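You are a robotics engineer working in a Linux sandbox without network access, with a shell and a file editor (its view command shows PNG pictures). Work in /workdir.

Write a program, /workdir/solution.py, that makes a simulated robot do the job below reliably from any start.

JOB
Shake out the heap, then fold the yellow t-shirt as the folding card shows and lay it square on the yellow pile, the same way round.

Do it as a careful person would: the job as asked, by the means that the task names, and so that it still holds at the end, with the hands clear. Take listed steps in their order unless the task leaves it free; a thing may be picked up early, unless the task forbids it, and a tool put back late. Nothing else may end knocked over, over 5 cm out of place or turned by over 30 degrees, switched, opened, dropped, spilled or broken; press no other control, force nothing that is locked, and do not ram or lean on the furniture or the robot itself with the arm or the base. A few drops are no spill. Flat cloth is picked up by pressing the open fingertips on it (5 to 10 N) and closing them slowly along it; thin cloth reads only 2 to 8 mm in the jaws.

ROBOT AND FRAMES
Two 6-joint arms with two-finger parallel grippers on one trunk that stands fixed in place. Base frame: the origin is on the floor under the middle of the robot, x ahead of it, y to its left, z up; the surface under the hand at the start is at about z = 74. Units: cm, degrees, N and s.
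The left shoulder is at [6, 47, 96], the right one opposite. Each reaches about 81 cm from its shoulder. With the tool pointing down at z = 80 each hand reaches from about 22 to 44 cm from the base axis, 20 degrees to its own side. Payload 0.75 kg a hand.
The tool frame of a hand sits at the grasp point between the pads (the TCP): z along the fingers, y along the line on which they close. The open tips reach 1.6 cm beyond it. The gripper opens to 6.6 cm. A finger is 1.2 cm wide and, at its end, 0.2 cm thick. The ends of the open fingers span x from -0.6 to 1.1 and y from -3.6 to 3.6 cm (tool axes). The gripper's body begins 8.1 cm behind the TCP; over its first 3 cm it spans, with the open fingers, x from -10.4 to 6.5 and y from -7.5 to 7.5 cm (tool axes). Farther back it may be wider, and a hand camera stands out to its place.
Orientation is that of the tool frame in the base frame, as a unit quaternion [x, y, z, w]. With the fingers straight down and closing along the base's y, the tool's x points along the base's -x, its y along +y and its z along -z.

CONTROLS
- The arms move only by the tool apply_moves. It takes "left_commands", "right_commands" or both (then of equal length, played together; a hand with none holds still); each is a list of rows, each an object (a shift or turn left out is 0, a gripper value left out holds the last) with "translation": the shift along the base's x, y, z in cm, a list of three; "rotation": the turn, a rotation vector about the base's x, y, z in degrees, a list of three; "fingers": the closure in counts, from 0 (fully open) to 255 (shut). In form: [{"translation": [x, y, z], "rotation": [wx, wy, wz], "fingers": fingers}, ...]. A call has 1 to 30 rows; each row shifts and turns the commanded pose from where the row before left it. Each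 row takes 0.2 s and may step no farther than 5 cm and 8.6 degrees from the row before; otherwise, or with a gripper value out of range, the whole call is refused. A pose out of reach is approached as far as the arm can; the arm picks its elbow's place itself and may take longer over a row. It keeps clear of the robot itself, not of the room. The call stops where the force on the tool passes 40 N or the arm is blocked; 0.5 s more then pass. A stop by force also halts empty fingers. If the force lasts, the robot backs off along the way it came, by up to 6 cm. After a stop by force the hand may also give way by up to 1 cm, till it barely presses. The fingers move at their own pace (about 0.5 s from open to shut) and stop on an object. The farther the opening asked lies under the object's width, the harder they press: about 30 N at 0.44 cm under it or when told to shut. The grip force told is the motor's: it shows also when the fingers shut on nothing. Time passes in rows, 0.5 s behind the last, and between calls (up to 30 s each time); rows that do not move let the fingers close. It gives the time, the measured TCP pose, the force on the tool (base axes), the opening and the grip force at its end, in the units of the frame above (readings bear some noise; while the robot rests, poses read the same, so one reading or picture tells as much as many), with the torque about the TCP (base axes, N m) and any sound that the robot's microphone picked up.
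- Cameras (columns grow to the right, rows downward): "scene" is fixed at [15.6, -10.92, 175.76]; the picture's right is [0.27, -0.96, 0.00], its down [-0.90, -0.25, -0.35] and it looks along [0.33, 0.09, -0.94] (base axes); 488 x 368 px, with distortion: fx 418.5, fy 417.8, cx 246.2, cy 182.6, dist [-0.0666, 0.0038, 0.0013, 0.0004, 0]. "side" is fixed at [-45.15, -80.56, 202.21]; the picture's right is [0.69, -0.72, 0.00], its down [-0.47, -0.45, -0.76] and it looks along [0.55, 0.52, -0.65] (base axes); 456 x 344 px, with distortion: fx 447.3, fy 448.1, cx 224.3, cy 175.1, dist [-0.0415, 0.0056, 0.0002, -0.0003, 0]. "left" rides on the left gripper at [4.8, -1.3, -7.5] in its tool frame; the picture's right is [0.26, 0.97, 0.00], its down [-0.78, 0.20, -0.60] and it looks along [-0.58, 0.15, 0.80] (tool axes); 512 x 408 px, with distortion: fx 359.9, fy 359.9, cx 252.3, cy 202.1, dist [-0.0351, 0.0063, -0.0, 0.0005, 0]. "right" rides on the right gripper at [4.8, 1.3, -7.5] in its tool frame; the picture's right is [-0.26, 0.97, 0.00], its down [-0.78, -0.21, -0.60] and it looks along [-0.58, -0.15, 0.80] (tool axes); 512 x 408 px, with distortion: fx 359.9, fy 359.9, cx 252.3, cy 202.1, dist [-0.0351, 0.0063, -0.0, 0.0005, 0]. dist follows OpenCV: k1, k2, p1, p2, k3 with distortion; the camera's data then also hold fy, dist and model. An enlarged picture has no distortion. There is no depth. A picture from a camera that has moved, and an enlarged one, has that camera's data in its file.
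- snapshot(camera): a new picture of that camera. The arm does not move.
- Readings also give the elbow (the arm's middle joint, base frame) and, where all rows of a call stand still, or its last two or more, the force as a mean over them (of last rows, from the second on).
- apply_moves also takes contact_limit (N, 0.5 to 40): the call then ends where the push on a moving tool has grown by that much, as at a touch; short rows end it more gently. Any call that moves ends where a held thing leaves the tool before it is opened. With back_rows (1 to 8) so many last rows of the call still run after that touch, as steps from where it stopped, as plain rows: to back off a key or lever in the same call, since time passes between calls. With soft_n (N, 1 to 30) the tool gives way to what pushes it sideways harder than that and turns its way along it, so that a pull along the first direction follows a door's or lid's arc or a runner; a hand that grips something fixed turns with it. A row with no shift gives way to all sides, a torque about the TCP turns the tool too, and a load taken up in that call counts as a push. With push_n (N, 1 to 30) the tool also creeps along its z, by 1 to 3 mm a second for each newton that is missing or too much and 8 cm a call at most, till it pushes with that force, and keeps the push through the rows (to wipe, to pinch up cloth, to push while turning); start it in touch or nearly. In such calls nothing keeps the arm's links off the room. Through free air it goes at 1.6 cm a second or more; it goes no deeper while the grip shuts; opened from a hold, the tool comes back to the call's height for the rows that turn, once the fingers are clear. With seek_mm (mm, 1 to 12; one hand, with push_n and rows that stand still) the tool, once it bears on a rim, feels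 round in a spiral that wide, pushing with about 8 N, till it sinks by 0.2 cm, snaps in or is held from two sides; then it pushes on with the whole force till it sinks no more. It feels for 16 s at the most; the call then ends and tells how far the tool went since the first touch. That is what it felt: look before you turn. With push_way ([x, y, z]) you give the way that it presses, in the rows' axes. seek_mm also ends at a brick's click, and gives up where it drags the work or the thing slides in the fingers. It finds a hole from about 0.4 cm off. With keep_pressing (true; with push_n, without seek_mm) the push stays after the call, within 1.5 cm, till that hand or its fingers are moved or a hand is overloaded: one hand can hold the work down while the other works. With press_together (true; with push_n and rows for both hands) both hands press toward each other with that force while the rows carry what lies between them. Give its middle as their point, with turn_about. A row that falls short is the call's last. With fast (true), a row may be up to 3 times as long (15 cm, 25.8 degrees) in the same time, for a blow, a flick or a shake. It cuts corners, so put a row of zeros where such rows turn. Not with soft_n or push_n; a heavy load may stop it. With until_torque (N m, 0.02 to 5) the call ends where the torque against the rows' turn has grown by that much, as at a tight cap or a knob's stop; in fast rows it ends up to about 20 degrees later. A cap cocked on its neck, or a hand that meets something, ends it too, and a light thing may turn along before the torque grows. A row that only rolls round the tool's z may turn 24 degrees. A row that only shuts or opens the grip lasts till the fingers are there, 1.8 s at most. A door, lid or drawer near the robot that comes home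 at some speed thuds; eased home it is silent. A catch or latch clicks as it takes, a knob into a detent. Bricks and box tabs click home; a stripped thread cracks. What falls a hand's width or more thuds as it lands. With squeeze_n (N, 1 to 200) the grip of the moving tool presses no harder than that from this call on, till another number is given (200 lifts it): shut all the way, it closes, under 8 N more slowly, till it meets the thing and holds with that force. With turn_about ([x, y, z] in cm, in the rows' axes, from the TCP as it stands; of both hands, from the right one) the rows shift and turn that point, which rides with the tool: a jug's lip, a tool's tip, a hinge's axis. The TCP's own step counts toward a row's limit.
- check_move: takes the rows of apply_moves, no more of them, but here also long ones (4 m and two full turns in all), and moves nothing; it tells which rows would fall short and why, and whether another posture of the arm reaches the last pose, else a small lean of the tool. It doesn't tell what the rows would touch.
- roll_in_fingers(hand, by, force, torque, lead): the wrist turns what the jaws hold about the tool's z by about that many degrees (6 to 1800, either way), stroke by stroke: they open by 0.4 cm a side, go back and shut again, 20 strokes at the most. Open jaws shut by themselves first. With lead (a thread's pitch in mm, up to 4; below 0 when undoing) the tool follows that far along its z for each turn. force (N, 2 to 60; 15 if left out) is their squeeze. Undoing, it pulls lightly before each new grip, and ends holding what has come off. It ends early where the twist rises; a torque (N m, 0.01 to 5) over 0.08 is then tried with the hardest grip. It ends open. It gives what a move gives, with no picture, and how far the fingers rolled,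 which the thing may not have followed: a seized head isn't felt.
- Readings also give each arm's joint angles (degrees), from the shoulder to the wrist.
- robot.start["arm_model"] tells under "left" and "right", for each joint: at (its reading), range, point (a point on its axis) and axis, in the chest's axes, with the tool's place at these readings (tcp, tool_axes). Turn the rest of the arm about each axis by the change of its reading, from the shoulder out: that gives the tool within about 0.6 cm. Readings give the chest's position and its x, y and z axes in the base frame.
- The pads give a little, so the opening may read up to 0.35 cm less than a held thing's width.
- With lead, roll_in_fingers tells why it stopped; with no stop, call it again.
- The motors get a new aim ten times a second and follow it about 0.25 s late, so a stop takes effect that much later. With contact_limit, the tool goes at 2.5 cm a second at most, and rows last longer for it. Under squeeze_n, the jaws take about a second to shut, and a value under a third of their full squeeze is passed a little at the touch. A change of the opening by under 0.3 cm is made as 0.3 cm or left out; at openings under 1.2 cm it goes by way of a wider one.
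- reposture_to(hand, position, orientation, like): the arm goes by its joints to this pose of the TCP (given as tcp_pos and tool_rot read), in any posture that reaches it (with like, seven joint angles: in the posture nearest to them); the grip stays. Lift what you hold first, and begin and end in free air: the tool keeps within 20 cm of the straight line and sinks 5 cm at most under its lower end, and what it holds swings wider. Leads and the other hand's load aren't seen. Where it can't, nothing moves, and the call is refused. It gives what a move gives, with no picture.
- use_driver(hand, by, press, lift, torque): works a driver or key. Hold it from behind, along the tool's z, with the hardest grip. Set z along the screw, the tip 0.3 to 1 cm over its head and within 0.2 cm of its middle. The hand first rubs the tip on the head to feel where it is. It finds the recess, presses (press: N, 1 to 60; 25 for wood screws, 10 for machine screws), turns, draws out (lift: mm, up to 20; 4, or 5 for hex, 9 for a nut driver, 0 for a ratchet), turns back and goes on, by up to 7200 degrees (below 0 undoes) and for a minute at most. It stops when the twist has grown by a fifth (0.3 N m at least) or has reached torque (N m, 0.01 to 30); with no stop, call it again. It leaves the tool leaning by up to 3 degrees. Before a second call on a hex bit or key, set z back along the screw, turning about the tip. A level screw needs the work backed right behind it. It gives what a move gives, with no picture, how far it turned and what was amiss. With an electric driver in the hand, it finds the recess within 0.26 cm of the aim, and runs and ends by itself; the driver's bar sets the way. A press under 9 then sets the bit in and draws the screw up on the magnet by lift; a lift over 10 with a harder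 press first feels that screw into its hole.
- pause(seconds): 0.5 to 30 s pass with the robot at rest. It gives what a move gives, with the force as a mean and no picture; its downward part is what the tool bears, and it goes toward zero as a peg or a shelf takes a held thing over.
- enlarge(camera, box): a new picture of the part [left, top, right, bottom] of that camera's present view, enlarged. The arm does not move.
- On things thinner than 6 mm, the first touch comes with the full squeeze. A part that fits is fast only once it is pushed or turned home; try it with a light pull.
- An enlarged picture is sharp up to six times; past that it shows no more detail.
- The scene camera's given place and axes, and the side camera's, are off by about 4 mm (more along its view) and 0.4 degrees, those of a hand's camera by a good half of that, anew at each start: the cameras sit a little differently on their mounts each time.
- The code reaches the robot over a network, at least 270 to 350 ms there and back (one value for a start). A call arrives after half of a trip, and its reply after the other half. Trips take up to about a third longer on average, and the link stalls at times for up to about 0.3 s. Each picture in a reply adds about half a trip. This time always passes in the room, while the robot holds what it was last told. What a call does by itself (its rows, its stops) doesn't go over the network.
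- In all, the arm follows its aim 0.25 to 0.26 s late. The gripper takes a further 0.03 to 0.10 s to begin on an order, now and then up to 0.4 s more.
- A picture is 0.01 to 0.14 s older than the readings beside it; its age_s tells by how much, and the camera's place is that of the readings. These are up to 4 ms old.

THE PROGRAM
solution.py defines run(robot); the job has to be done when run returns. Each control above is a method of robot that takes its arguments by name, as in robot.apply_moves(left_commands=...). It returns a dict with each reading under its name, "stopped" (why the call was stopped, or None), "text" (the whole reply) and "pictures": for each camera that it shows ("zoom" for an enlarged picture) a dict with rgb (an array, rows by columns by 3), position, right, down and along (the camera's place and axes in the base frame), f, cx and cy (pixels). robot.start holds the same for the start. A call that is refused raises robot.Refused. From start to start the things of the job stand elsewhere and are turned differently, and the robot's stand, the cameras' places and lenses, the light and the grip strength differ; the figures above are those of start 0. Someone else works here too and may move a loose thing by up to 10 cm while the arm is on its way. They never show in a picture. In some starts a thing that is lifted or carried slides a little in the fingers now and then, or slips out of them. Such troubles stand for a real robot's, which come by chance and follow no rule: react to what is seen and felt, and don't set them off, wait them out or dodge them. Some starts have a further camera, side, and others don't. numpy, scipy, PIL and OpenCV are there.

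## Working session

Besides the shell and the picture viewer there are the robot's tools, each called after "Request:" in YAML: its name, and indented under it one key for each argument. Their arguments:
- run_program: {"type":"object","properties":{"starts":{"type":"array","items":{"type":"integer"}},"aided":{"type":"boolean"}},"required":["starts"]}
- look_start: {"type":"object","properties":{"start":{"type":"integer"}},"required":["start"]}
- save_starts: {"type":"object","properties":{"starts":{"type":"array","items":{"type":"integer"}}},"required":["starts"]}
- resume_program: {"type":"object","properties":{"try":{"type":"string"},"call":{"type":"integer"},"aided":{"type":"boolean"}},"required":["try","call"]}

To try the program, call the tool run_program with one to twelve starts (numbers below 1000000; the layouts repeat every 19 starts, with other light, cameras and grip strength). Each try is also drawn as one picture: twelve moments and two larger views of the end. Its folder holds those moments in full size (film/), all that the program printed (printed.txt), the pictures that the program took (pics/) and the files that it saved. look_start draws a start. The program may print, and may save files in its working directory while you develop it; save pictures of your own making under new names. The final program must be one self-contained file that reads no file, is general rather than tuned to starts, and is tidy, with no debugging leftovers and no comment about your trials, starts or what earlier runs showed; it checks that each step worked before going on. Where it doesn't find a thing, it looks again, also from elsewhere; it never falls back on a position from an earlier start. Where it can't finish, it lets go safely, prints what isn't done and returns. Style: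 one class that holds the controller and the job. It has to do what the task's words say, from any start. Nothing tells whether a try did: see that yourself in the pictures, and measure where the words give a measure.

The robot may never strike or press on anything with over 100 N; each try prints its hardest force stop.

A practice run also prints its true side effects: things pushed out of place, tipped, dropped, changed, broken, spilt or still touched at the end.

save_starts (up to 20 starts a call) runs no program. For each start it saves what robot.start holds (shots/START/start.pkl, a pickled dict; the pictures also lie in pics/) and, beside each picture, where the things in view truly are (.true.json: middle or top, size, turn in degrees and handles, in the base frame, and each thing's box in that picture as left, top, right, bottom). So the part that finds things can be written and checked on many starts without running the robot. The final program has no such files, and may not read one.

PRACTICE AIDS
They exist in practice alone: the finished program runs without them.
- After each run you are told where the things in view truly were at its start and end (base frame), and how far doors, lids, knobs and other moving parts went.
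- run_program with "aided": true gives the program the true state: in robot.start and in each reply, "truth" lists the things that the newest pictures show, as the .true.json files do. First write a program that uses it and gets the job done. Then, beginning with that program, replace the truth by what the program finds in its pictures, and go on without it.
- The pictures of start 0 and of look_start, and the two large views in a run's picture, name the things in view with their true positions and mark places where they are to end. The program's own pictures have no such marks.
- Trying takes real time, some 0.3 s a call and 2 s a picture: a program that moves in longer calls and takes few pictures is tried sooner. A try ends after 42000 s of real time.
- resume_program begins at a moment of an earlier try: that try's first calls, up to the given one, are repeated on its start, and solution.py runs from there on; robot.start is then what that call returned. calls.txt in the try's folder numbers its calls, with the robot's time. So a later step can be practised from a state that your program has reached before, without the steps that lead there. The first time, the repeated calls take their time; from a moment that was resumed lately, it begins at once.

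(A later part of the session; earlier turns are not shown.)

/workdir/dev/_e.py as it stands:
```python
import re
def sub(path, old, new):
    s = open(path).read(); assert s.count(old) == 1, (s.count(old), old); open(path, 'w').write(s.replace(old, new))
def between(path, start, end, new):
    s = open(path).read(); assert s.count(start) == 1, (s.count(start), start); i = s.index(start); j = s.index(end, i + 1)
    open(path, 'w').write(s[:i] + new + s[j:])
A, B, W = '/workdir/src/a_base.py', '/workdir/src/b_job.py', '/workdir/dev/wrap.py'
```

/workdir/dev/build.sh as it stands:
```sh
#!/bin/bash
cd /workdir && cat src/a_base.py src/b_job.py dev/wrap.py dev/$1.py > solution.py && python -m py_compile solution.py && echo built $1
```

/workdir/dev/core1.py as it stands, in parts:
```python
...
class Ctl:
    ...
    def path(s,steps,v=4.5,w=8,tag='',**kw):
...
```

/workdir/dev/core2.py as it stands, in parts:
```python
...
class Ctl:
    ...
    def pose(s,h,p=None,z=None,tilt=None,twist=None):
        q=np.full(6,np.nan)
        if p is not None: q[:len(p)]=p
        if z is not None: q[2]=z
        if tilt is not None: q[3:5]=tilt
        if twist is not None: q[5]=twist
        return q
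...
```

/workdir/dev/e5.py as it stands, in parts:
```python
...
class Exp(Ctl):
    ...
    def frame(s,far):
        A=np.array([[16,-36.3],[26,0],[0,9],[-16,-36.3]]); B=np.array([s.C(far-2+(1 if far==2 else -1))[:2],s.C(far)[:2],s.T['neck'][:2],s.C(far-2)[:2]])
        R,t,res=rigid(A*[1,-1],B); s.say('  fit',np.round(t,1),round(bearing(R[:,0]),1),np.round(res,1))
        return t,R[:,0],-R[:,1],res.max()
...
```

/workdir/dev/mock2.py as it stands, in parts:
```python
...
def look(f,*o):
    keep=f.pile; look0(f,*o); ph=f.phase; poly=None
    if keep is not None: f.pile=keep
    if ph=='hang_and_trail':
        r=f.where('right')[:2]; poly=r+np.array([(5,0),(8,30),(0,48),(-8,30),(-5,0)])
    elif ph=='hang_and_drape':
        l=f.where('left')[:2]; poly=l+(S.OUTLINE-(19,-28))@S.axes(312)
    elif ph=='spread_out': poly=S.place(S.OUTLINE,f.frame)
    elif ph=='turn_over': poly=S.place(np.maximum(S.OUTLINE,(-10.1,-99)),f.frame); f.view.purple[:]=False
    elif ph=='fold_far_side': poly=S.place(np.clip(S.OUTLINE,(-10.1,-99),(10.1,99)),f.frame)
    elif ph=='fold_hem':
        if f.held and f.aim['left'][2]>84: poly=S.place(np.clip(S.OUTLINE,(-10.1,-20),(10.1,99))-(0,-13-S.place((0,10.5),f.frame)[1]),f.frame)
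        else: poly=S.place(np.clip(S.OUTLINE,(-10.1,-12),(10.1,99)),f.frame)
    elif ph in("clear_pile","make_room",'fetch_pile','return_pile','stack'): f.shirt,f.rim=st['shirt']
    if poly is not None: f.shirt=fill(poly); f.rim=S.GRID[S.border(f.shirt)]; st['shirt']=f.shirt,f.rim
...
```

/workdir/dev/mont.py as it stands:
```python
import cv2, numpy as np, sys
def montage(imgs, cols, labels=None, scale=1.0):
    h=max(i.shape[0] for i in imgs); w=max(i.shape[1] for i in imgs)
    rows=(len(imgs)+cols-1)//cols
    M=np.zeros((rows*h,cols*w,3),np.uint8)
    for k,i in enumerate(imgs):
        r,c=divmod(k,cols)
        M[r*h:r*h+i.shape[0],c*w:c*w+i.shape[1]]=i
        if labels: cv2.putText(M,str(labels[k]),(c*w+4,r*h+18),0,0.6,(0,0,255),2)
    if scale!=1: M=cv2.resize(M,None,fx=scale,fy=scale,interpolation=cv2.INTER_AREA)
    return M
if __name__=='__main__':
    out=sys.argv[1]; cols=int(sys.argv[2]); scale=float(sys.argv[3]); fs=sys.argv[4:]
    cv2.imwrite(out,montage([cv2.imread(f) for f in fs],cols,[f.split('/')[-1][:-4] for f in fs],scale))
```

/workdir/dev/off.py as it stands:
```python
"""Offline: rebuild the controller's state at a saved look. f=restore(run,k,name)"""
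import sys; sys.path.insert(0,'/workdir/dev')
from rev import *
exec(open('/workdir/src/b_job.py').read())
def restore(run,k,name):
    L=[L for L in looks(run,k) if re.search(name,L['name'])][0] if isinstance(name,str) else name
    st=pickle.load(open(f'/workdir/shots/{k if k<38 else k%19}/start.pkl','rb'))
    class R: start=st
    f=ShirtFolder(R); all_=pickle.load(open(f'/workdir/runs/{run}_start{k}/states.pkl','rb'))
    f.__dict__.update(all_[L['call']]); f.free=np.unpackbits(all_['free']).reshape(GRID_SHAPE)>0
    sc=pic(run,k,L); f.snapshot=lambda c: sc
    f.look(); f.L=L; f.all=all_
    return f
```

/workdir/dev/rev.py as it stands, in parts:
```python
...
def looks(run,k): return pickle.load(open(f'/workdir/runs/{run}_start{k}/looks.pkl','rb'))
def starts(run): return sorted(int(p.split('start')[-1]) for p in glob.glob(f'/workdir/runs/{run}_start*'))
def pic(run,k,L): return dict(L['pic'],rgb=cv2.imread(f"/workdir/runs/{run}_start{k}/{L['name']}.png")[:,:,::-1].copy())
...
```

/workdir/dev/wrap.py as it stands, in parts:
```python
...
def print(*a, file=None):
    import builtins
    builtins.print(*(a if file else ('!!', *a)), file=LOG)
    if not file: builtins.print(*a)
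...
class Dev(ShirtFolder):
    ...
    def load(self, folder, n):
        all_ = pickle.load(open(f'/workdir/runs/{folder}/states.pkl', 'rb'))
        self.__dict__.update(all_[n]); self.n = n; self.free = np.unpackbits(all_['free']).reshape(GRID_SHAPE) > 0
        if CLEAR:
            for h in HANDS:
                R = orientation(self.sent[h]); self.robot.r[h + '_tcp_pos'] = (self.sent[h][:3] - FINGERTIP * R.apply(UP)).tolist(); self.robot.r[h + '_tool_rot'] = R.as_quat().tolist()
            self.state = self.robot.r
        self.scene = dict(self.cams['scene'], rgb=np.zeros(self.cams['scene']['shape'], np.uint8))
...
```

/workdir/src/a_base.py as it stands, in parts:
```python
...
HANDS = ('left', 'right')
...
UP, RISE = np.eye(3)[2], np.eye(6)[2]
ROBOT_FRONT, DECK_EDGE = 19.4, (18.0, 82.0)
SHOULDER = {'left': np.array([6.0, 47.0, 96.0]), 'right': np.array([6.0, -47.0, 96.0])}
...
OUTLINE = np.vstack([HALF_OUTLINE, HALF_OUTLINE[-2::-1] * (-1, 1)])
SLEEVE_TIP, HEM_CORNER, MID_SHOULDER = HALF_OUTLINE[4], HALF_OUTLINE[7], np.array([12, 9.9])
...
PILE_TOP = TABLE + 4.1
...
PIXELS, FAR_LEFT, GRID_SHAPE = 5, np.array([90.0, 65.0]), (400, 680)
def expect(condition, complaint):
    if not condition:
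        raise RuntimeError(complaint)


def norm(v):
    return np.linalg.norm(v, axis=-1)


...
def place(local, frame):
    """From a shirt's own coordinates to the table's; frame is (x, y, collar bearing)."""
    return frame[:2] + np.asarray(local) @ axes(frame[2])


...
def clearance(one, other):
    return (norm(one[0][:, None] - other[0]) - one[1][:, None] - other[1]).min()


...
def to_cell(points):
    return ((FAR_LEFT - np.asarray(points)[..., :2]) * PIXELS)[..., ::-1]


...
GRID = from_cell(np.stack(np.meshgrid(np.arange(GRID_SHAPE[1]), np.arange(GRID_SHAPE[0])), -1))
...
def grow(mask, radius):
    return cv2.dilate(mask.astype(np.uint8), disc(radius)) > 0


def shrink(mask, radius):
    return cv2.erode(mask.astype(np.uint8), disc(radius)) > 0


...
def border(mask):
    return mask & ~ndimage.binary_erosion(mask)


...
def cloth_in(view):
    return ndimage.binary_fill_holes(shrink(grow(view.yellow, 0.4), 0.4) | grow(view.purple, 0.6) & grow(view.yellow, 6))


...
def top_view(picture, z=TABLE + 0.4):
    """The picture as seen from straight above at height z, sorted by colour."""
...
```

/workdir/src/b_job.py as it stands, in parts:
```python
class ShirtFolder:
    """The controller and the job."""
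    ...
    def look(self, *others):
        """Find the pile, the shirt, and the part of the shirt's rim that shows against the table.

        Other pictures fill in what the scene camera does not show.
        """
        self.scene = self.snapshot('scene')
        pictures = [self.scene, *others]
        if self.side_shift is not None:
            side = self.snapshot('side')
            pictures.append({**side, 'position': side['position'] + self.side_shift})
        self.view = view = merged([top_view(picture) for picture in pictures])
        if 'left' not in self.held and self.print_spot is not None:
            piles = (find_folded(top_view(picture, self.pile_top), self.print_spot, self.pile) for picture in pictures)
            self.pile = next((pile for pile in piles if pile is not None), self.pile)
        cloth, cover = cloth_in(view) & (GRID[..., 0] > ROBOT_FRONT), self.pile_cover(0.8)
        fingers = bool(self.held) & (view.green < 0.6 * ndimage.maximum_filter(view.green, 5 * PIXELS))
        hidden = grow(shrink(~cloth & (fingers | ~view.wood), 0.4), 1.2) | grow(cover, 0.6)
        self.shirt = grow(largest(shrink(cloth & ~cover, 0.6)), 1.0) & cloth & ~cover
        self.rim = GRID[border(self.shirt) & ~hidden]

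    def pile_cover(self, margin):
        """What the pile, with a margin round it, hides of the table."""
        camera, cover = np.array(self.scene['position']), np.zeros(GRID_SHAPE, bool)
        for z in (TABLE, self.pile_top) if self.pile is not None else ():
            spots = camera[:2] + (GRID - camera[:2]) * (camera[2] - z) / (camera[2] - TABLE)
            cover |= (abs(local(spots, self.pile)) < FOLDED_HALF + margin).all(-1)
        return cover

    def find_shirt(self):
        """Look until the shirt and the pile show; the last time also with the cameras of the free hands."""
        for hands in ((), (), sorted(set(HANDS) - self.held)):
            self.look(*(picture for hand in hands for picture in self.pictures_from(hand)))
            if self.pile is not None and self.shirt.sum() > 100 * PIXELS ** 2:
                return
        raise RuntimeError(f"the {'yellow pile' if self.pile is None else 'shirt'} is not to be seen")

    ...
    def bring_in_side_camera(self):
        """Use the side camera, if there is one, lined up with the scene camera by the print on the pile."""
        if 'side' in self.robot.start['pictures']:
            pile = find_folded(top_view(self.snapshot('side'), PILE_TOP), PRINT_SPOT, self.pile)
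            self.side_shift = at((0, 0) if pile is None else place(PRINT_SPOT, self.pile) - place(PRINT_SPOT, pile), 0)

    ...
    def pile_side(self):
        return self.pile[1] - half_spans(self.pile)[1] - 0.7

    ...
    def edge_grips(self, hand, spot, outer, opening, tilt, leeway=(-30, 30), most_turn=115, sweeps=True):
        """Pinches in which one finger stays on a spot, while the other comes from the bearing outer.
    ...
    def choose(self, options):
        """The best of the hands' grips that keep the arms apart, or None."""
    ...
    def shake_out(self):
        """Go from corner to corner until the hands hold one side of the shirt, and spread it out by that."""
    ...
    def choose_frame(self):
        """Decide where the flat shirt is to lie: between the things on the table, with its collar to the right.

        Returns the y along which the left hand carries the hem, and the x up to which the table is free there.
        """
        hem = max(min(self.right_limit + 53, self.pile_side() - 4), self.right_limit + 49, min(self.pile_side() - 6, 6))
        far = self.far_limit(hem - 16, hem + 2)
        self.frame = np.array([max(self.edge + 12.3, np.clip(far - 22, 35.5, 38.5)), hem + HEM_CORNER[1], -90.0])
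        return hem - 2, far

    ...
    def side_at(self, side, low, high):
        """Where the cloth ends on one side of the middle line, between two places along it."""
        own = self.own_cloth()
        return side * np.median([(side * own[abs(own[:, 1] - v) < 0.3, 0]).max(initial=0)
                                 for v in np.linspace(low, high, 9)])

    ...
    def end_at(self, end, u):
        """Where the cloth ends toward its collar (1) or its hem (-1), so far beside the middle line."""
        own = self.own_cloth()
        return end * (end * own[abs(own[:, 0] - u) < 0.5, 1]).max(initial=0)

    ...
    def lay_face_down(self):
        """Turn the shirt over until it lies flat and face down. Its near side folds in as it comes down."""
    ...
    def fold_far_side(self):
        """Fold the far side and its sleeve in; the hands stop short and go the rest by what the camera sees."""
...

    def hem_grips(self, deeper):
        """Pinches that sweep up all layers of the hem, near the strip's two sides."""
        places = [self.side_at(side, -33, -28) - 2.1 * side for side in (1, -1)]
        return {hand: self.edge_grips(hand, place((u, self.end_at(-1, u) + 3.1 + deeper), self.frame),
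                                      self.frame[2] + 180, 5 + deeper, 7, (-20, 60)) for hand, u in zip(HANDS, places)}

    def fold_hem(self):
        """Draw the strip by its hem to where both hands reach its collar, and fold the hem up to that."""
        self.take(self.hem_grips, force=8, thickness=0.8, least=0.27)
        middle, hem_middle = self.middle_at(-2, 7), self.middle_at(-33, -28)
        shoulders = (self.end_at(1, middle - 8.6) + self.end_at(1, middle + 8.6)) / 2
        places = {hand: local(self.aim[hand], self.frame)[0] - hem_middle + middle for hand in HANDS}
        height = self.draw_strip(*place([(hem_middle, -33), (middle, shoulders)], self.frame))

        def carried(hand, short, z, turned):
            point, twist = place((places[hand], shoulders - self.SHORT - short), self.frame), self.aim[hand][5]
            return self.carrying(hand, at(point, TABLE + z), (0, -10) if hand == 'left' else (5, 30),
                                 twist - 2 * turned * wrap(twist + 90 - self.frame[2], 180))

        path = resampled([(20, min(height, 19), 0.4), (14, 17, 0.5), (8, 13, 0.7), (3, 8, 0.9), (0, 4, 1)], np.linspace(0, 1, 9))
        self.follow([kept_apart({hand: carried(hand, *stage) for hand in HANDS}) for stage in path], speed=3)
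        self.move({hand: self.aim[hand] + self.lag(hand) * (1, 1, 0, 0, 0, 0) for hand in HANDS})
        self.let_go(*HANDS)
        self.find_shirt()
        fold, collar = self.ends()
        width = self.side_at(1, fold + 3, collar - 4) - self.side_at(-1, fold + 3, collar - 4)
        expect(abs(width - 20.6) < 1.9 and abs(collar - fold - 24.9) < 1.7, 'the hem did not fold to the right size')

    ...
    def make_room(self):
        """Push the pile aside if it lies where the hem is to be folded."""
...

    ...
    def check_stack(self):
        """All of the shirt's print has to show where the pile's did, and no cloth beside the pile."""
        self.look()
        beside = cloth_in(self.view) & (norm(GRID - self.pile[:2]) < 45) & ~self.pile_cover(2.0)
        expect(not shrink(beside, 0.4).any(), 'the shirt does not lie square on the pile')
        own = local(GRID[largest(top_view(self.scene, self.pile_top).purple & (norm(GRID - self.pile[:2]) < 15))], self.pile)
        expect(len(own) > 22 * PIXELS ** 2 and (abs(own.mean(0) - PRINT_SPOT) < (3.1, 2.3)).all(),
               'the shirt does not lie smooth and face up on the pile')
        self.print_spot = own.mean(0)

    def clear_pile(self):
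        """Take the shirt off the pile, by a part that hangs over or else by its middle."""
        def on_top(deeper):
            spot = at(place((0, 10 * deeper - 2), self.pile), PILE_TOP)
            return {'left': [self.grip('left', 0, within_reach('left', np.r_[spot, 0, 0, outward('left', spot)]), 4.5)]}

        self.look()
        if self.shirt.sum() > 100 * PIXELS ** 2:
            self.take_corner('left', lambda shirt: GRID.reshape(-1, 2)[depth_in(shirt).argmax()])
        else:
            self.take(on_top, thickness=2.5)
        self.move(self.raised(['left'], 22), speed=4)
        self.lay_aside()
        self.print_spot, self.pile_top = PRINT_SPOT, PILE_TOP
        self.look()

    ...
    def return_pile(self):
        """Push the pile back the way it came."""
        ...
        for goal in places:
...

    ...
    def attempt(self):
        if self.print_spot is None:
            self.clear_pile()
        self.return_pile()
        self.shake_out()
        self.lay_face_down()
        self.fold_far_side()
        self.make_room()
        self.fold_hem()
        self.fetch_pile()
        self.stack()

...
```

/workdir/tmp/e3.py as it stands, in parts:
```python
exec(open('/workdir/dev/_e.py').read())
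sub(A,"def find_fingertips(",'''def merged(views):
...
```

```bash
cd /workdir; grep 'plan\|errors' tmp/mock/start5/log.txt | head -3; cat > tmp/cs.py <<'EOF'
import sys; sys.path.insert(0,'/workdir/dev')
from off import *
for run in ('039','040','041'):
    for k in starts(run):
        LL=looks(run,k)
        for i,L in enumerate(LL):
            if L['name'].endswith('_stack') and (not LL[i+1:i+2] or not LL[i+1]['name'].endswith('_stack')):
                prev=[M for M in LL[:i] if not M['name'].endswith('_stack')][-1]
                f=restore(run,k,prev); f.held=set(); f.look(); f.print_spot=None; f.pile_top=PILE_TOP+2.5
                sc=pic(run,k,L); f.snapshot=lambda c: sc
                try: f.check_stack(); r='OK '+str(f.print_spot.round(1))
                except RuntimeError as e: r=str(e)
                c=cloth_in(f.view)&(norm(GRID-f.pile[:2])<45)
                m=[m for m in np.arange(0,4,.2) if not shrink(c&~f.pile_cover(m),0.4).any()][:1]
                print(run,k,r,'margin',np.round(m,1))
# side camera fill
s=pickle.load(open('/workdir/shots/7/start.pkl','rb'))
class R: start=s
f=ShirtFolder(R); f.snapshot=lambda c: s['pictures'][c]
f.pile=np.array([52.7,39.7,-10]); f.look(); print(f.pile); f.bring_in_side_camera(); print(f.side_shift); f.look()
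o=f.view.rgb[:,:,::-1].copy(); o[border(f.shirt)]=(255,0,0); o2=np.dstack([f.view.wood*90,f.view.yellow*255,f.view.yellow*255]).astype(np.uint8)
cv2.imwrite('/workdir/tmp/a.png',np.hstack([o,o2]))
EOF
python tmp/cs.py
```

```text
  errors [0.0, 0.0, 0.0, 0.0, 0.0, 0.0, 0.0, 0.0, 0.0, 0.0] [0.0, 0.0, 0.0] [0.0, 0.0, 0.0] edge 25.0 right -36.400000000000006
  plan [38.5, -18.4, -90.0] [14.6, 69.0]
  plan [38.5, -18.4, -90.0] [14.6, 69.0]
039 6 the shirt does not lie square on the pile margin []
039 9 the shirt does not lie square on the pile margin []
039 16 the shirt does not lie smooth and face up on the pile margin [0.]
039 17 the shirt does not lie square on the pile margin []
040 22 the shirt does not lie square on the pile margin []
040 27 the shirt does not lie square on the pile margin []
041 21 the shirt does not lie square on the pile margin []
041 29 the shirt does not lie square on the pile margin []
041 30 the shirt does not lie square on the pile margin []
041 33 the shirt does not lie square on the pile margin []
041 34 the shirt does not lie square on the pile margin []
041 37 the shirt does not lie square on the pile margin []
[53.01042367 39.43475445 -9.5       ]
[-0.65754868 -1.18649337  0.        ]
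```

```bash
cd /workdir; cat > tmp/cd.py <<'EOF'
import sys; sys.path.insert(0,'/workdir/dev')
from rev import *
for k in list(range(38))+[45]:
    s=pickle.load(open(f'/workdir/shots/{k}/start.pkl','rb')); out=[]
    for cam in ('scene','side'):
        v=top_view(s['pictures'][cam]); c=cloth_in(v)&(GRID[...,0]>ROBOT_FRONT)
        d=ndimage.binary_propagation(c&grow(shrink(v.wood,0.8),2),mask=c)
        def comps(c):
            lab,n=ndimage.label(shrink(c,.4)); return [(int((lab==i).sum()/25),GRID[lab==i].mean(0).round().astype(int).tolist()) for i in range(1,n+1) if (lab==i).sum()>25*12 and (GRID[lab==i].mean(0)[0]>62 or GRID[lab==i].mean(0)[1]<-30)]
        out.append((comps(c),'->',comps(d)))
    print(k,*out)
EOF
python tmp/cd.py | cut -c1-260
```

```text
0 ([(34, [87, 39]), (21, [86, 27]), (13, [88, 2])], '->', []) ([], '->', [])
1 ([], '->', []) ([], '->', [])
2 ([(26, [88, -15])], '->', []) ([(39, [87, -43]), (40, [43, -66]), (15, [35, -67])], '->', [(40, [43, -66]), (15, [35, -67])])
3 ([], '->', []) ([], '->', [])
4 ([(15, [86, -3]), (30, [80, 9]), (66, [77, 21]), (14, [38, -59])], '->', [(14, [38, -59])]) ([(24, [87, 9]), (24, [84, 23]), (42, [78, 34]), (95, [74, 48])], '->', [])
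5 ([], '->', []) ([], '->', [])
6 ([], '->', []) ([], '->', [])
7 ([], '->', []) ([], '->', [])
8 ([(20, [84, 27]), (43, [84, 39]), (31, [37, -59])], '->', [(31, [37, -59])]) ([(12, [89, 21]), (16, [38, -62])], '->', [(16, [38, -62])])
9 ([], '->', []) ([(22, [50, -69])], '->', [(22, [50, -69])])
10 ([(45, [87, 36]), (17, [87, 23]), (38, [38, -60])], '->', [(38, [38, -60])]) ([(14, [89, 25]), (43, [39, -59])], '->', [(43, [39, -59])])
11 ([(26, [85, 18]), (57, [80, 30])], '->', []) ([(24, [88, 34]), (40, [81, 44]), (76, [76, 56])], '->', [])
12 ([(46, [86, 50]), (27, [85, 38]), (15, [86, 26]), (14, [85, 13])], '->', []) ([], '->', [])
13 ([(16, [83, 56]), (31, [70, 61])], '->', []) ([], '->', [])
14 ([(42, [87, 14]), (21, [49, -68])], '->', [(21, [49, -68])]) ([(51, [87, 30])], '->', [])
15 ([(46, [86, 43]), (20, [84, 31]), (34, [39, -59])], '->', [(34, [39, -59])]) ([], '->', [])
16 ([(17, [88, 42]), (15, [87, 31]), (12, [86, 6])], '->', []) ([], '->', [])
17 ([(23, [78, 34]), (49, [76, 46]), (29, [38, -58])], '->', [(29, [38, -58])]) ([(80, [85, 33]), (26, [86, 21]), (40, [39, -61])], '->', [(40, [39, -61])])
18 ([(16, [89, 41])], '->', []) ([], '->', [])
19 ([(40, [87, 36]), (24, [86, 24]), (13, [88, 12]), (15, [87, -1])], '->', []) ([(42, [87, 14]), (25, [86, 0])], '->', [])
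20 ([(12, [86, 11])], '->', []) ([], '->', [])
21 ([(33, [44, -64])], '->', [(33, [44, -64])]) ([(42, [43, -64])], '->', [(42, [43, -64])])
22 ([], '->', []) ([], '->', [])
23 ([(15, [85, 0]), (29, [79, 12]), (65, [76, 24])], '->', []) ([(72, [84, 12]), (39, [40, -60])], '->', [(39, [40, -60])])
24 ([], '->', []) ([(51, [42, -58])], '->', [(51, [42, -58])])
25 ([(34, [88, -2]), (61, [87, -14]), (37, [42, -64])], '->', [(37, [42, -64])]) ([(38, [43, -66]), (13, [36, -66])], '->', [(38, [43, -66]), (13, [36, -66])])
26 ([(21, [48, -49])], '->', [(21, [48, -49])]) ([], '->', [])
27 ([(43, [87, 43]), (20, [87, 31])], '->', []) ([], '->', [])
28 ([(78, [86, 24]), (14, [88, 11])], '->', [(78, [86, 24])]) ([], '->', [])
29 ([(19, [88, 31])], '->', []) ([(23, [88, 55])], '->', [])
30 ([(26, [86, 18]), (70, [83, 31])], '->', []) ([], '->', [])
31 ([(45, [86, 49]), (26, [85, 37]), (13, [86, 25])], '->', []) ([(24, [88, 29]), (18, [87, 15]), (20, [38, -50]), (15, [31, -52])], '->', [(20, [38, -50]), (15, [31, -52])])
32 ([(17, [84, 58]), (25, [70, 62])], '->', []) ([], '->', [])
33 ([(34, [87, 13])], '->', []) ([(15, [50, -69])], '->', [(15, [50, -69])])
34 ([(30, [87, 43]), (19, [87, 31])], '->', []) ([(43, [39, -65])], '->', [(43, [39, -65])])
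35 ([(16, [88, 43]), (15, [87, 31]), (16, [88, 6])], '->', []) ([(30, [43, -56]), (12, [36, -57])], '->', [(30, [43, -56]), (12, [36, -57])])
36 ([(24, [81, 30]), (54, [79, 42]), (15, [39, -56])], '->', [(15, [39, -56])]) ([(19, [88, 27]), (20, [85, 41]), (36, [80, 52]), (39, [75, 61])], '->', [])
37 ([(20, [88, 38]), (13, [88, 26]), (25, [27, -31])], '->', [(25, [27, -31])]) ([], '->', [])
45 ([], '->', []) ([(26, [64, 64])], '->', [(26, [64, 64])])
```

View /workdir/tmp/a.png

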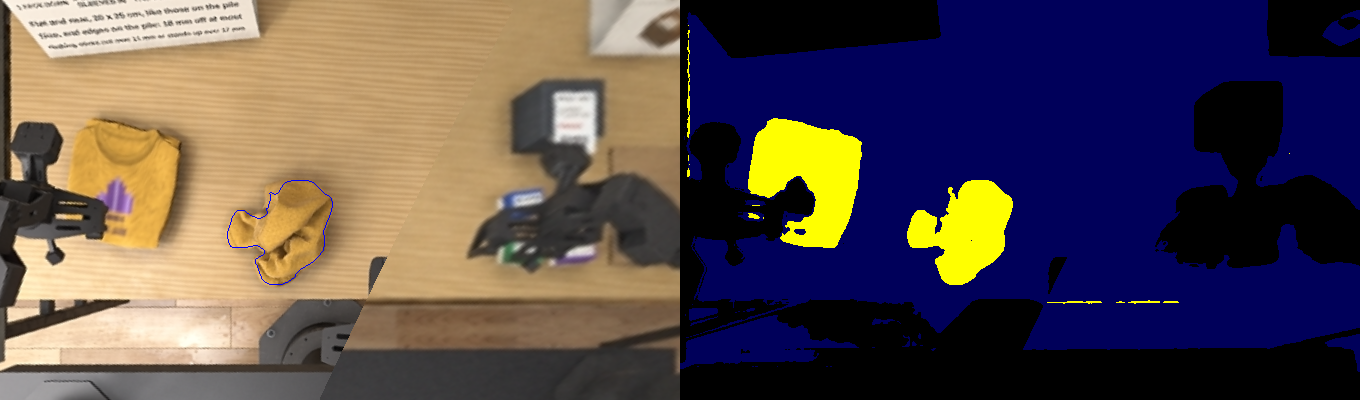

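```bash
cd /workdir; cat > tmp/e4.py <<'EOF'
exec(open('/workdir/dev/_e.py').read())
sub(A,"    return ndimage.binary_fill_holes(shrink(grow(view.yellow, 0.4), 0.4) | grow(view.purple, 0.6) & grow(view.yellow, 6))\n",
"    cloth = ndimage.binary_fill_holes(shrink(grow(view.yellow, 0.4), 0.4) | grow(view.purple, 0.6) & grow(view.yellow, 6))\n    return cloth & (GRID[..., 0] > ROBOT_FRONT) & (GRID[..., 0] < FURTHEST)\n")
sub(A,"ROBOT_FRONT, DECK_EDGE = 19.4, (18.0, 82.0)","ROBOT_FRONT, FURTHEST, DECK_EDGE = 19.4, 70.0, (18.0, 82.0)")
sub(B,"cloth, cover = cloth_in(view) & (GRID[..., 0] > ROBOT_FRONT), self.pile_cover(0.8)","cloth, cover = cloth_in(view), self.pile_cover(0.8)")
sub(B,"(norm(GRID - self.pile[:2]) < 45) & ~self.pile_cover(2.0)","(norm(GRID - self.pile[:2]) < 24) & ~self.pile_cover(2.0)")
sub(B,"expect(not shrink(beside, 0.4).any(), 'the shirt does not lie square on the pile')","expect(not shrink(beside, 0.4).any() and not self.shirt_shows(), 'the shirt does not lie square on the pile')")
sub(B,"            if self.pile is not None and self.shirt.sum() > 100 * PIXELS ** 2:\n","            if self.pile is not None and self.shirt_shows():\n")
sub(B,"        if self.shirt.sum() > 100 * PIXELS ** 2:\n            self.take_corner","        if self.shirt_shows():\n            self.take_corner")
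sub(B,"    def find_shirt(self):","    def shirt_shows(self):\n        return self.shirt.sum() > 100 * PIXELS ** 2\n\n    def find_shirt(self):")
EOF
python tmp/e4.py; sed -i 's/<45)$/<24)/' tmp/cs.py; python tmp/cs.py | head -12
cat > tmp/hr.py <<'EOF'
import sys; sys.path.insert(0,'/workdir/dev')
from off import *
s=pickle.load(open('/workdir/shots/5/start.pkl','rb'))
class R: start=s
f=ShirtFolder(R); f.edge=25
def fill(poly):
    im=np.zeros(GRID_SHAPE,np.uint8); cv2.fillPoly(im,[to_cell(poly).round().astype(np.int32)],1); return im>0
for x in (35.5,38.5,42.3):
  for hem in (4,8,12,14,16,18,20):
    f.frame=np.array([x,hem-35,-90.]); f.shirt=fill(place(np.clip(OUTLINE,(-10.1,-99),(10.1,99)),f.frame))
    o={h:list(g) for h,g in f.hem_grips(0).items()}; g=f.choose(o)
    best=max((clearance(a.bulk,b.bulk) for a in o['left'] for b in o['right']),default=None)
    print(x,hem,[len(v) for v in o.values()],best and round(best,1),g and {h:v.pose.round().tolist() for h,v in g.items()})
EOF
python tmp/hr.py
```

```text
039 6 the shirt does not lie square on the pile margin []
039 9 the shirt does not lie square on the pile margin []
039 16 the shirt does not lie smooth and face up on the pile margin [0.]
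039 17 the shirt does not lie smooth and face up on the pile margin [0.6]
040 22 the shirt does not lie square on the pile margin []
040 27 the shirt does not lie square on the pile margin []
041 21 OK [ 1.2 -2.5] margin [0.6]
041 29 the shirt does not lie square on the pile margin [2.2]
041 30 the shirt does not lie smooth and face up on the pile margin [0.]
041 33 the shirt does not lie square on the pile margin []
041 34 OK [-0.  -3.3] margin [0.4]
041 37 OK [ 0.1 -3.3] margin [0.]
35.5 4 [379, 83] 6.2 {'left': [44.0, 1.0, 74.0, -0.0, -7.0, -1.0], 'right': [28.0, 1.0, 74.0, -6.0, -7.0, 179.0]}
35.5 8 [477, 2] 6.3 {'left': [44.0, 5.0, 74.0, -0.0, -7.0, -1.0], 'right': [28.0, 5.0, 74.0, 6.0, -4.0, 36.0]}
35.5 12 [499, 0] None None
35.5 14 [480, 0] None None
35.5 16 [491, 0] None None
35.5 18 [462, 0] None None
35.5 20 [464, 0] None None
38.5 4 [178, 152] 9.8 {'left': [46.0, 1.0, 74.0, 6.0, -7.0, -2.0], 'right': [30.0, 1.0, 74.0, 1.0, -7.0, 176.0]}
38.5 8 [396, 57] 9.8 {'left': [46.0, 5.0, 74.0, 0.0, -7.0, 1.0], 'right': [30.0, 5.0, 74.0, 19.0, -4.0, 10.0]}
38.5 12 [451, 12] 9.2 {'left': [46.0, 9.0, 74.0, 0.0, -7.0, 1.0], 'right': [30.0, 9.0, 74.0, 25.0, 4.0, 26.0]}
38.5 14 [473, 0] None None
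38.5 16 [457, 0] None None
38.5 18 [470, 0] None None
38.5 20 [454, 0] None None
42.3 4 [74, 168] 6.1 {'left': [50.0, 1.0, 74.0, 16.0, -7.0, 1.0], 'right': [34.0, 1.0, 74.0, 17.0, -9.0, 172.0]}
42.3 8 [189, 100] 12.1 {'left': [50.0, 5.0, 74.0, 4.0, -7.0, 3.0], 'right': [34.0, 5.0, 74.0, 21.0, -1.0, 15.0]}
42.3 12 [367, 59] 13.4 {'left': [50.0, 9.0, 74.0, 0.0, -7.0, 0.0], 'right': [34.0, 9.0, 74.0, 32.0, 6.0, 23.0]}
42.3 14 [410, 43] 13.5 {'left': [50.0, 11.0, 74.0, -0.0, -7.0, -1.0], 'right': [34.0, 11.0, 74.0, 37.0, 11.0, 27.0]}
42.3 16 [408, 26] 13.7 {'left': [50.0, 13.0, 74.0, 0.0, -7.0, 0.0], 'right': [34.0, 13.0, 74.0, 37.0, 16.0, 34.0]}
42.3 18 [431, 15] 13.8 {'left': [50.0, 15.0, 74.0, -0.0, -7.0, -1.0], 'right': [34.0, 15.0, 74.0, 37.0, 22.0, 40.0]}
42.3 20 [416, 8] 14.0 {'left': [50.0, 17.0, 74.0, 0.0, -7.0, 1.0], 'right': [34.0, 17.0, 74.0, 36.0, 29.0, 47.0]}
```

```bash
cd /workdir; python - <<'EOF'
exec(open('/workdir/dev/_e.py').read())
sub(B,"self.frame[2] + 180, 5 + deeper, 7, (-20, 60)) for hand","self.frame[2] + 180, 5 + deeper, 7, (-20, 60), 150) for hand")
sub(B,"~self.pile_cover(2.0)","~self.pile_cover(2.2)")
EOF
cat > tmp/hr.py <<'EOF'
import sys; sys.path.insert(0,'/workdir/dev')
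from off import *
s=pickle.load(open('/workdir/shots/5/start.pkl','rb'))
class R: start=s
f=ShirtFolder(R); f.edge=20
def fill(poly):
    im=np.zeros(GRID_SHAPE,np.uint8); cv2.fillPoly(im,[to_cell(poly).round().astype(np.int32)],1); return im>0
def t(fn):
    try: o={h:list(g) for h,g in fn(0).items()}; g=f.choose(o)
    except RuntimeError as e: return str(e)
    return [len(v) for v in o.values()],g and [v.pose[3:].round().astype(int).tolist() for h,v in g.items()]
for x in (34,36,38.5,42.3,45):
  for hem in (-4,0,4,8,12,16,20):
    f.frame=np.array([x,hem-35,-90.]); out=[]
    for fn,lo,hi in ((f.far_side_grips,-10.1,99),(f.far_corner_grips,-10.1,99),(f.hem_grips,-10.1,10.1)):
        f.shirt=fill(place(np.clip(OUTLINE,(lo,-99),(hi,99)),f.frame)); f.rim=GRID[border(f.shirt)]; out.append(t(fn))
    print(x,hem,*out)
EOF
time python tmp/hr.py
```

```text
34 -4 ([27, 176], [[31, -14, -16], [-1, 5, 8]]) ([20, 12], [[7, -36, -73], [0, 0, -63]]) ([48, 210], None)
34 0 ([58, 167], [[23, -8, -8], [-1, 5, 8]]) ([40, 11], [[2, -28, -77], [0, 0, -59]]) ([208, 210], [[5, -8, -9], [-5, -8, 188]])
34 4 ([110, 162], [[11, -6, -5], [-1, 5, 10]]) ([65, 12], [[-3, -22, -86], [0, 0, 57]]) ([495, 103], [[0, -7, -1], [-6, -7, 178]])
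34 8 ([153, 165], [[1, -5, -6], [-1, 5, 10]]) ([95, 11], [[-3, -12, -87], [0, 0, 60]]) ([594, 0], None)
34 12 ([175, 166], [[-1, -5, -6], [-1, 5, 9]]) ([151, 12], [[-4, -2, -87], [0, 0, 56]]) ([624, 0], None)
34 16 ([185, 171], [[-1, -5, -6], [-1, 5, 8]]) ([242, 11], [[-4, 0, -90], [2, 3, 60]]) ([623, 0], None)
34 20 ([195, 183], [[0, -5, -5], [-1, 5, 9]]) ([304, 11], [[-4, 0, -89], [6, 8, 55]]) ([608, 0], None)
36 -4 ([16, 182], [[37, -15, -15], [-1, 5, 8]]) ([10, 12], [[9, -39, -72], [0, 0, -64]]) ([36, 280], None)
36 0 ([46, 176], [[27, -10, -10], [-1, 5, 7]]) ([29, 11], [[4, -32, -76], [0, 0, -60]]) ([129, 249], [[12, -7, 1], [5, -5, 45]])
36 4 ([88, 171], [[15, -8, -10], [-1, 5, 10]]) ([47, 12], [[0, -26, -82], [0, 0, 56]]) ([406, 109], [[0, -7, 0], [-6, -7, 179]])
36 8 ([136, 168], [[8, -6, -5], [-1, 5, 9]]) ([74, 11], [[-3, -18, -85], [0, 0, 60]]) ([556, 9], [[0, -7, 0], [10, -4, 22]])
36 12 ([160, 170], [[0, -5, -5], [-1, 5, 8]]) ([109, 12], [[-4, -10, -89], [2, 3, 55]]) ([607, 0], None)
36 16 ([169, 177], [[0, -5, -5], [-1, 5, 10]]) ([187, 11], [[-4, 0, -88], [5, 9, 59]]) ([589, 0], None)
36 20 ([179, 188], [[0, -5, -4], [-1, 5, 8]]) ([266, 7], [[-4, 0, -91], [8, 14, 62]]) ([581, 0], None)
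38.5 -4 ([8, 188], [[36, -22, -25], [-1, 5, 8]]) ([3, 12], [[14, -44, -67], [0, 0, 64]]) ([18, 410], [[25, -15, -17], [36, -18, -17]])
38.5 0 ([29, 180], [[32, -11, -11], [-1, 5, 10]]) ([13, 11], [[9, -37, -71], [0, 0, 60]]) ([74, 308], [[14, -11, -15], [4, -7, 181]])
38.5 4 ([60, 175], [[21, -9, -12], [-1, 5, 9]]) ([27, 12], [[4, -30, -75], [1, 2, 63]]) ([230, 164], [[6, -7, -1], [2, -7, 180]])
38.5 8 ([104, 175], [[13, -6, -6], [-1, 5, 8]]) ([45, 11], [[1, -24, -78], [3, 5, 59]]) ([477, 57], [[0, -7, -1], [21, -4, 8]])
38.5 12 ([126, 178], [[6, -5, -3], [-1, 5, 10]]) ([70, 12], [[-1, -16, -81], [6, 11, 62]]) ([551, 12], [[0, -7, -1], [27, 4, 24]])
38.5 16 ([149, 189], [[-1, -5, -6], [-1, 5, 8]]) ([103, 6], [[-4, -10, -90], [9, 14, 58]]) ([580, 0], None)
38.5 20 ([159, 187], [[0, -5, -6], [-1, 5, 10]]) ([172, 5], [[-4, 0, -89], [11, 19, 61]]) ([584, 0], None)
42.3 -4 ([0, 198], None) ([3, 12], [[23, -40, -60], [6, 8, 55]]) ([6, 408], None)
42.3 0 ([13, 192], [[36, -19, -21], [-1, 5, 10]]) ([2, 11], [[15, -44, -66], [7, 12, 59]]) ([36, 329], [[24, -11, -10], [16, -7, 180]])
42.3 4 ([33, 189], [[31, -10, -9], [-1, 5, 8]]) ([11, 8], [[10, -39, -69], [8, 11, 55]]) ([99, 210], [[16, -7, -1], [10, -7, 182]])
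42.3 8 ([65, 181], [[21, -9, -10], [-1, 5, 10]]) ([23, 6], [[7, -30, -70], [11, 17, 58]]) ([243, 110], [[4, -7, 1], [23, -2, 13]])
42.3 12 ([101, 178], [[14, -6, -4], [-1, 5, 8]]) ([36, 4], [[2, -26, -76], [13, 23, 61]]) ([449, 56], [[0, -7, -2], [34, 6, 21]])
42.3 16 ([122, 172], [[8, -6, -4], [-1, 5, 10]]) ([55, 5], [[0, -20, -79], [16, 23, 56]]) ([508, 28], [[0, -7, -2], [39, 16, 32]])
42.3 20 ([131, 164], [[2, -5, -4], [-1, 5, 11]]) ([76, 4], [[-2, -14, -82], [18, 31, 59]]) ([534, 6], [[0, -7, -1], [35, 28, 48]])
45 -4 ([0, 183], None) ([0, 6], None) ([2, 398], None)
45 0 ([1, 176], [[37, -28, -31], [-1, 5, 10]]) ([3, 5], [[26, -38, -56], [14, 22, 59]]) ([20, 298], [[26, -17, -20], [18, -8, 178]])
45 4 ([18, 171], [[38, -13, -11], [-1, 5, 8]]) ([1, 3], [[17, -41, -62], [14, 26, 62]]) ([59, 181], [[22, -8, -3], [15, -5, 186]])
45 8 ([41, 165], [[29, -9, -8], [-1, 5, 10]]) ([7, 4], [[11, -39, -68], [16, 25, 57]]) ([132, 104], [[12, -7, 0], [27, 0, 14]])
45 12 ([70, 160], [[21, -7, -6], [-1, 5, 11]]) ([15, 3], [[8, -31, -68], [19, 33, 60]]) ([327, 53], [[4, -7, 0], [34, 8, 25]])
45 16 ([99, 155], [[13, -6, -6], [-1, 5, 9]]) ([26, 3], [[4, -30, -74], [22, 31, 55]]) ([449, 25], [[0, -7, 0], [34, 18, 39]])
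45 20 ([117, 147], [[7, -6, -6], [-1, 5, 10]]) ([39, 3], [[1, -24, -77], [24, 39, 58]]) ([465, 5], [[0, -7, 0], [35, 30, 49]])
real	0m15.361s
user	0m14.911s
sys	0m0.261s
```

```bash
cd /workdir; cat > tmp/e5.py <<'EOF'
exec(open('/workdir/dev/_e.py').read())
between(B,"    def hem_grips(self, deeper):","    def fold_hem(self):",'''    def hem_grips(self, deeper):
        """Pinches that sweep up all layers of the hem, as near to the strip's two sides as the hands can get."""
        grips = dict.fromkeys(HANDS, [])
        for (hand, side), inset in product(zip(HANDS, (1, -1)), (2.1, 3.2, 4.3, 5.4)):
            u = self.side_at(side, -33, -28) - inset * side
            spot = place((u, self.end_at(-1, u) + 3.1 + deeper), self.frame)
            grips[hand] = grips[hand] or list(self.edge_grips(hand, spot, self.frame[2] + 180, 5 + deeper, 7, (-20, 60)))
        return grips

''')
sub(B,"hem = max(min(self.right_limit + 53, self.pile_side() - 4), self.right_limit + 49, min(self.pile_side() - 6, 6))",
      "hem = max(min(self.right_limit + 53, self.pile_side() - 4, 12), self.right_limit + 49.5, min(self.pile_side() - 6, 6))")
sub(B,"        self.frame = np.array([max(self.edge + 12.3, np.clip(far - 22, 35.5, 38.5)), hem + HEM_CORNER[1], -90.0])\n",
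      "        middle = np.clip(far - 22, 35.5, max(38.5, 32 + 0.6 * hem))\n        self.frame = np.array([max(self.edge + 12.3, middle), hem + HEM_CORNER[1], -90.0])\n")
sub(B,"""        self.return_pile()
        self.shake_out()
        self.lay_face_down()
        self.fold_far_side()
        self.make_room()
""","""        if self.pile_was and self.pile[1] < self.pile_was[0][1]:
            self.return_pile()
        self.shake_out()
        self.make_room()
        self.lay_face_down()
        self.fold_far_side()
""")
EOF
python tmp/e5.py; python tmp/hr.py | awk '{print $1,$2,$(NF-7),$(NF-6),$(NF-5),$(NF-4),$(NF-3),$(NF-2),$(NF-1),$NF}' | grep -c None;  python tmp/hr.py | grep 'None)$' | cut -c1-12 | tr '\n' ';'
sed -i 's/    elif ph in("clear_pile","make_room",/    elif ph in("clear_pile","make_room",/' dev/mock2.py; dev/build.sh v3; for k in 0 1 3 5 9 17; do echo "--- $k"; python dev/mock2.py $k >/dev/null; grep '^!!\|plan\|  push' tmp/mock/start$k/log.txt | grep -v EXPECT | cut -c1-110 | uniq | head -8; done
```

```text
7
34 12 ([175,;34 16 ([185,;34 20 ([195,;36 -4 ([16, ;36 16 ([169,;36 20 ([179,;45 -4 ([0, 1;built v3
--- 0
  plan [38.5, -29.0, -90.0] [4.0, 65.0]
  push [274.5, 3.5, -4.0, 24.0] left [42.4, 38.3, 75.1, 0.9, -12.0, 94.5]
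!! A step went wrong: the shirt does not lie square on the pile.
  push [90.5, 3.5, 4.0, 0.0] left [43.8, 7.3, 75.1, -0.1, 8.0, -89.5]
  plan [38.5, -29.0, -90.0] [4.0, 65.0]
  push [274.5, 3.5, -4.0, 24.0] left [42.4, 38.3, 75.1, 0.9, -12.0, 94.5]
!! A step went wrong: the shirt does not lie square on the pile.
--- 1
  plan [38.5, -31.6, -90.0] [1.4, 64.6]
  push [101.0, 5.0, 0.0, 24.0] left [49.7, 8.3, 75.1, 0.8, -3.9, -79.0]
  plan [38.5, -29.0, -90.0] [4.0, 64.6]
  push [191.0, 8.0, -16.0, 24.0] left [62.5, 25.2, 75.1, 11.8, 2.3, 11.0]
  push [265.0, 2.0, 0.0, 24.0] left [39.3, 39.9, 75.1, -1.0, -12.0, 85.0]
!! A step went wrong: the shirt does not lie square on the pile.
  plan [38.5, -29.0, -90.0] [4.0, 64.6]
!! A step went wrong: the shirt does not lie square on the pile.
--- 3
  plan [38.5, -30.1, -90.0] [2.9, 66.2]
  push [95.0, 2.0, 0.0, 24.0] left [40.8, 9.1, 75.1, -1.0, 12.0, -85.0]
  plan [38.5, -29.0, -90.0] [4.0, 66.2]
  push [275.0, 3.5, -4.0, 24.0] left [40.8, 38.6, 75.1, 1.0, -12.0, 95.0]
!! A step went wrong: the shirt does not lie square on the pile.
  plan [38.5, -30.8, -90.0] [2.2, 66.2]
  push [91.0, 3.5, 0.0, 24.0] left [39.9, 7.5, 75.1, -0.2, 12.0, -89.0]
  plan [38.5, -29.0, -90.0] [4.0, 66.2]
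--- 5
  plan [39.9, -21.9, -90.0] [11.1, 69.0]
  push [270.0, 23.0, -4.0, 24.0] left [46.4, 58.0, 75.1, -0.0, -12.0, 90.0]
  push [176.0, 3.5, 0.0, 24.0] left [61.0, 20.2, 75.1, 12.0, -0.8, -4.0]
!! A step went wrong: the shirt does not lie square on the pile.
  push [86.0, 23.0, -12.0, 0.0] left [39.6, 8.0, 75.1, 0.8, 12.0, -94.0]
  plan [39.9, -21.9, -90.0] [11.1, 69.0]
  push [254.0, 23.0, 12.0, 24.0] left [48.4, 57.7, 75.1, -3.3, -11.5, 74.0]
!! A step went wrong: the shirt does not lie square on the pile.
--- 9
  plan [41.8, -34.8, -90.0] [-1.8, 76.4]
  push [96.5, 8.0, 0.0, 24.0] left [51.4, 4.7, 75.1, 1.8, -15.9, -83.5]
  plan [41.8, -29.0, -90.0] [4.0, 75.8]
  push [186.5, 9.5, -8.0, 24.0] left [64.8, 26.2, 75.1, 15.9, 1.8, 6.5]
  push [268.5, 3.5, 0.0, 24.0] left [39.8, 39.5, 75.1, -0.3, -12.0, 88.5]
!! A step went wrong: the shirt does not lie square on the pile.
  plan [41.8, -29.8, -90.0] [3.2, 75.8]
  push [88.5, 2.0, 0.0, 24.0] left [39.0, 8.7, 75.1, 0.3, 12.0, -91.5]
--- 17
  plan [38.5, -25.4, -90.0] [7.6, 65.2]
  push [259.0, 12.5, 12.0, 24.0] left [38.9, 49.6, 75.1, -2.3, -11.8, 79.0]
!! A step went wrong: the shirt does not lie square on the pile.
  push [91.0, 12.5, -8.0, 0.0] left [36.1, 9.6, 75.1, -0.2, 12.0, -89.0]
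  plan [38.5, -25.4, -90.0] [7.6, 65.2]
  push [263.0, 12.5, 8.0, 24.0] left [38.2, 49.6, 75.1, -1.5, -11.9, 83.0]
!! A step went wrong: the shirt does not lie square on the pile.
```

```bash
cd /workdir; dev/build.sh v3
```

```text
built v3
```

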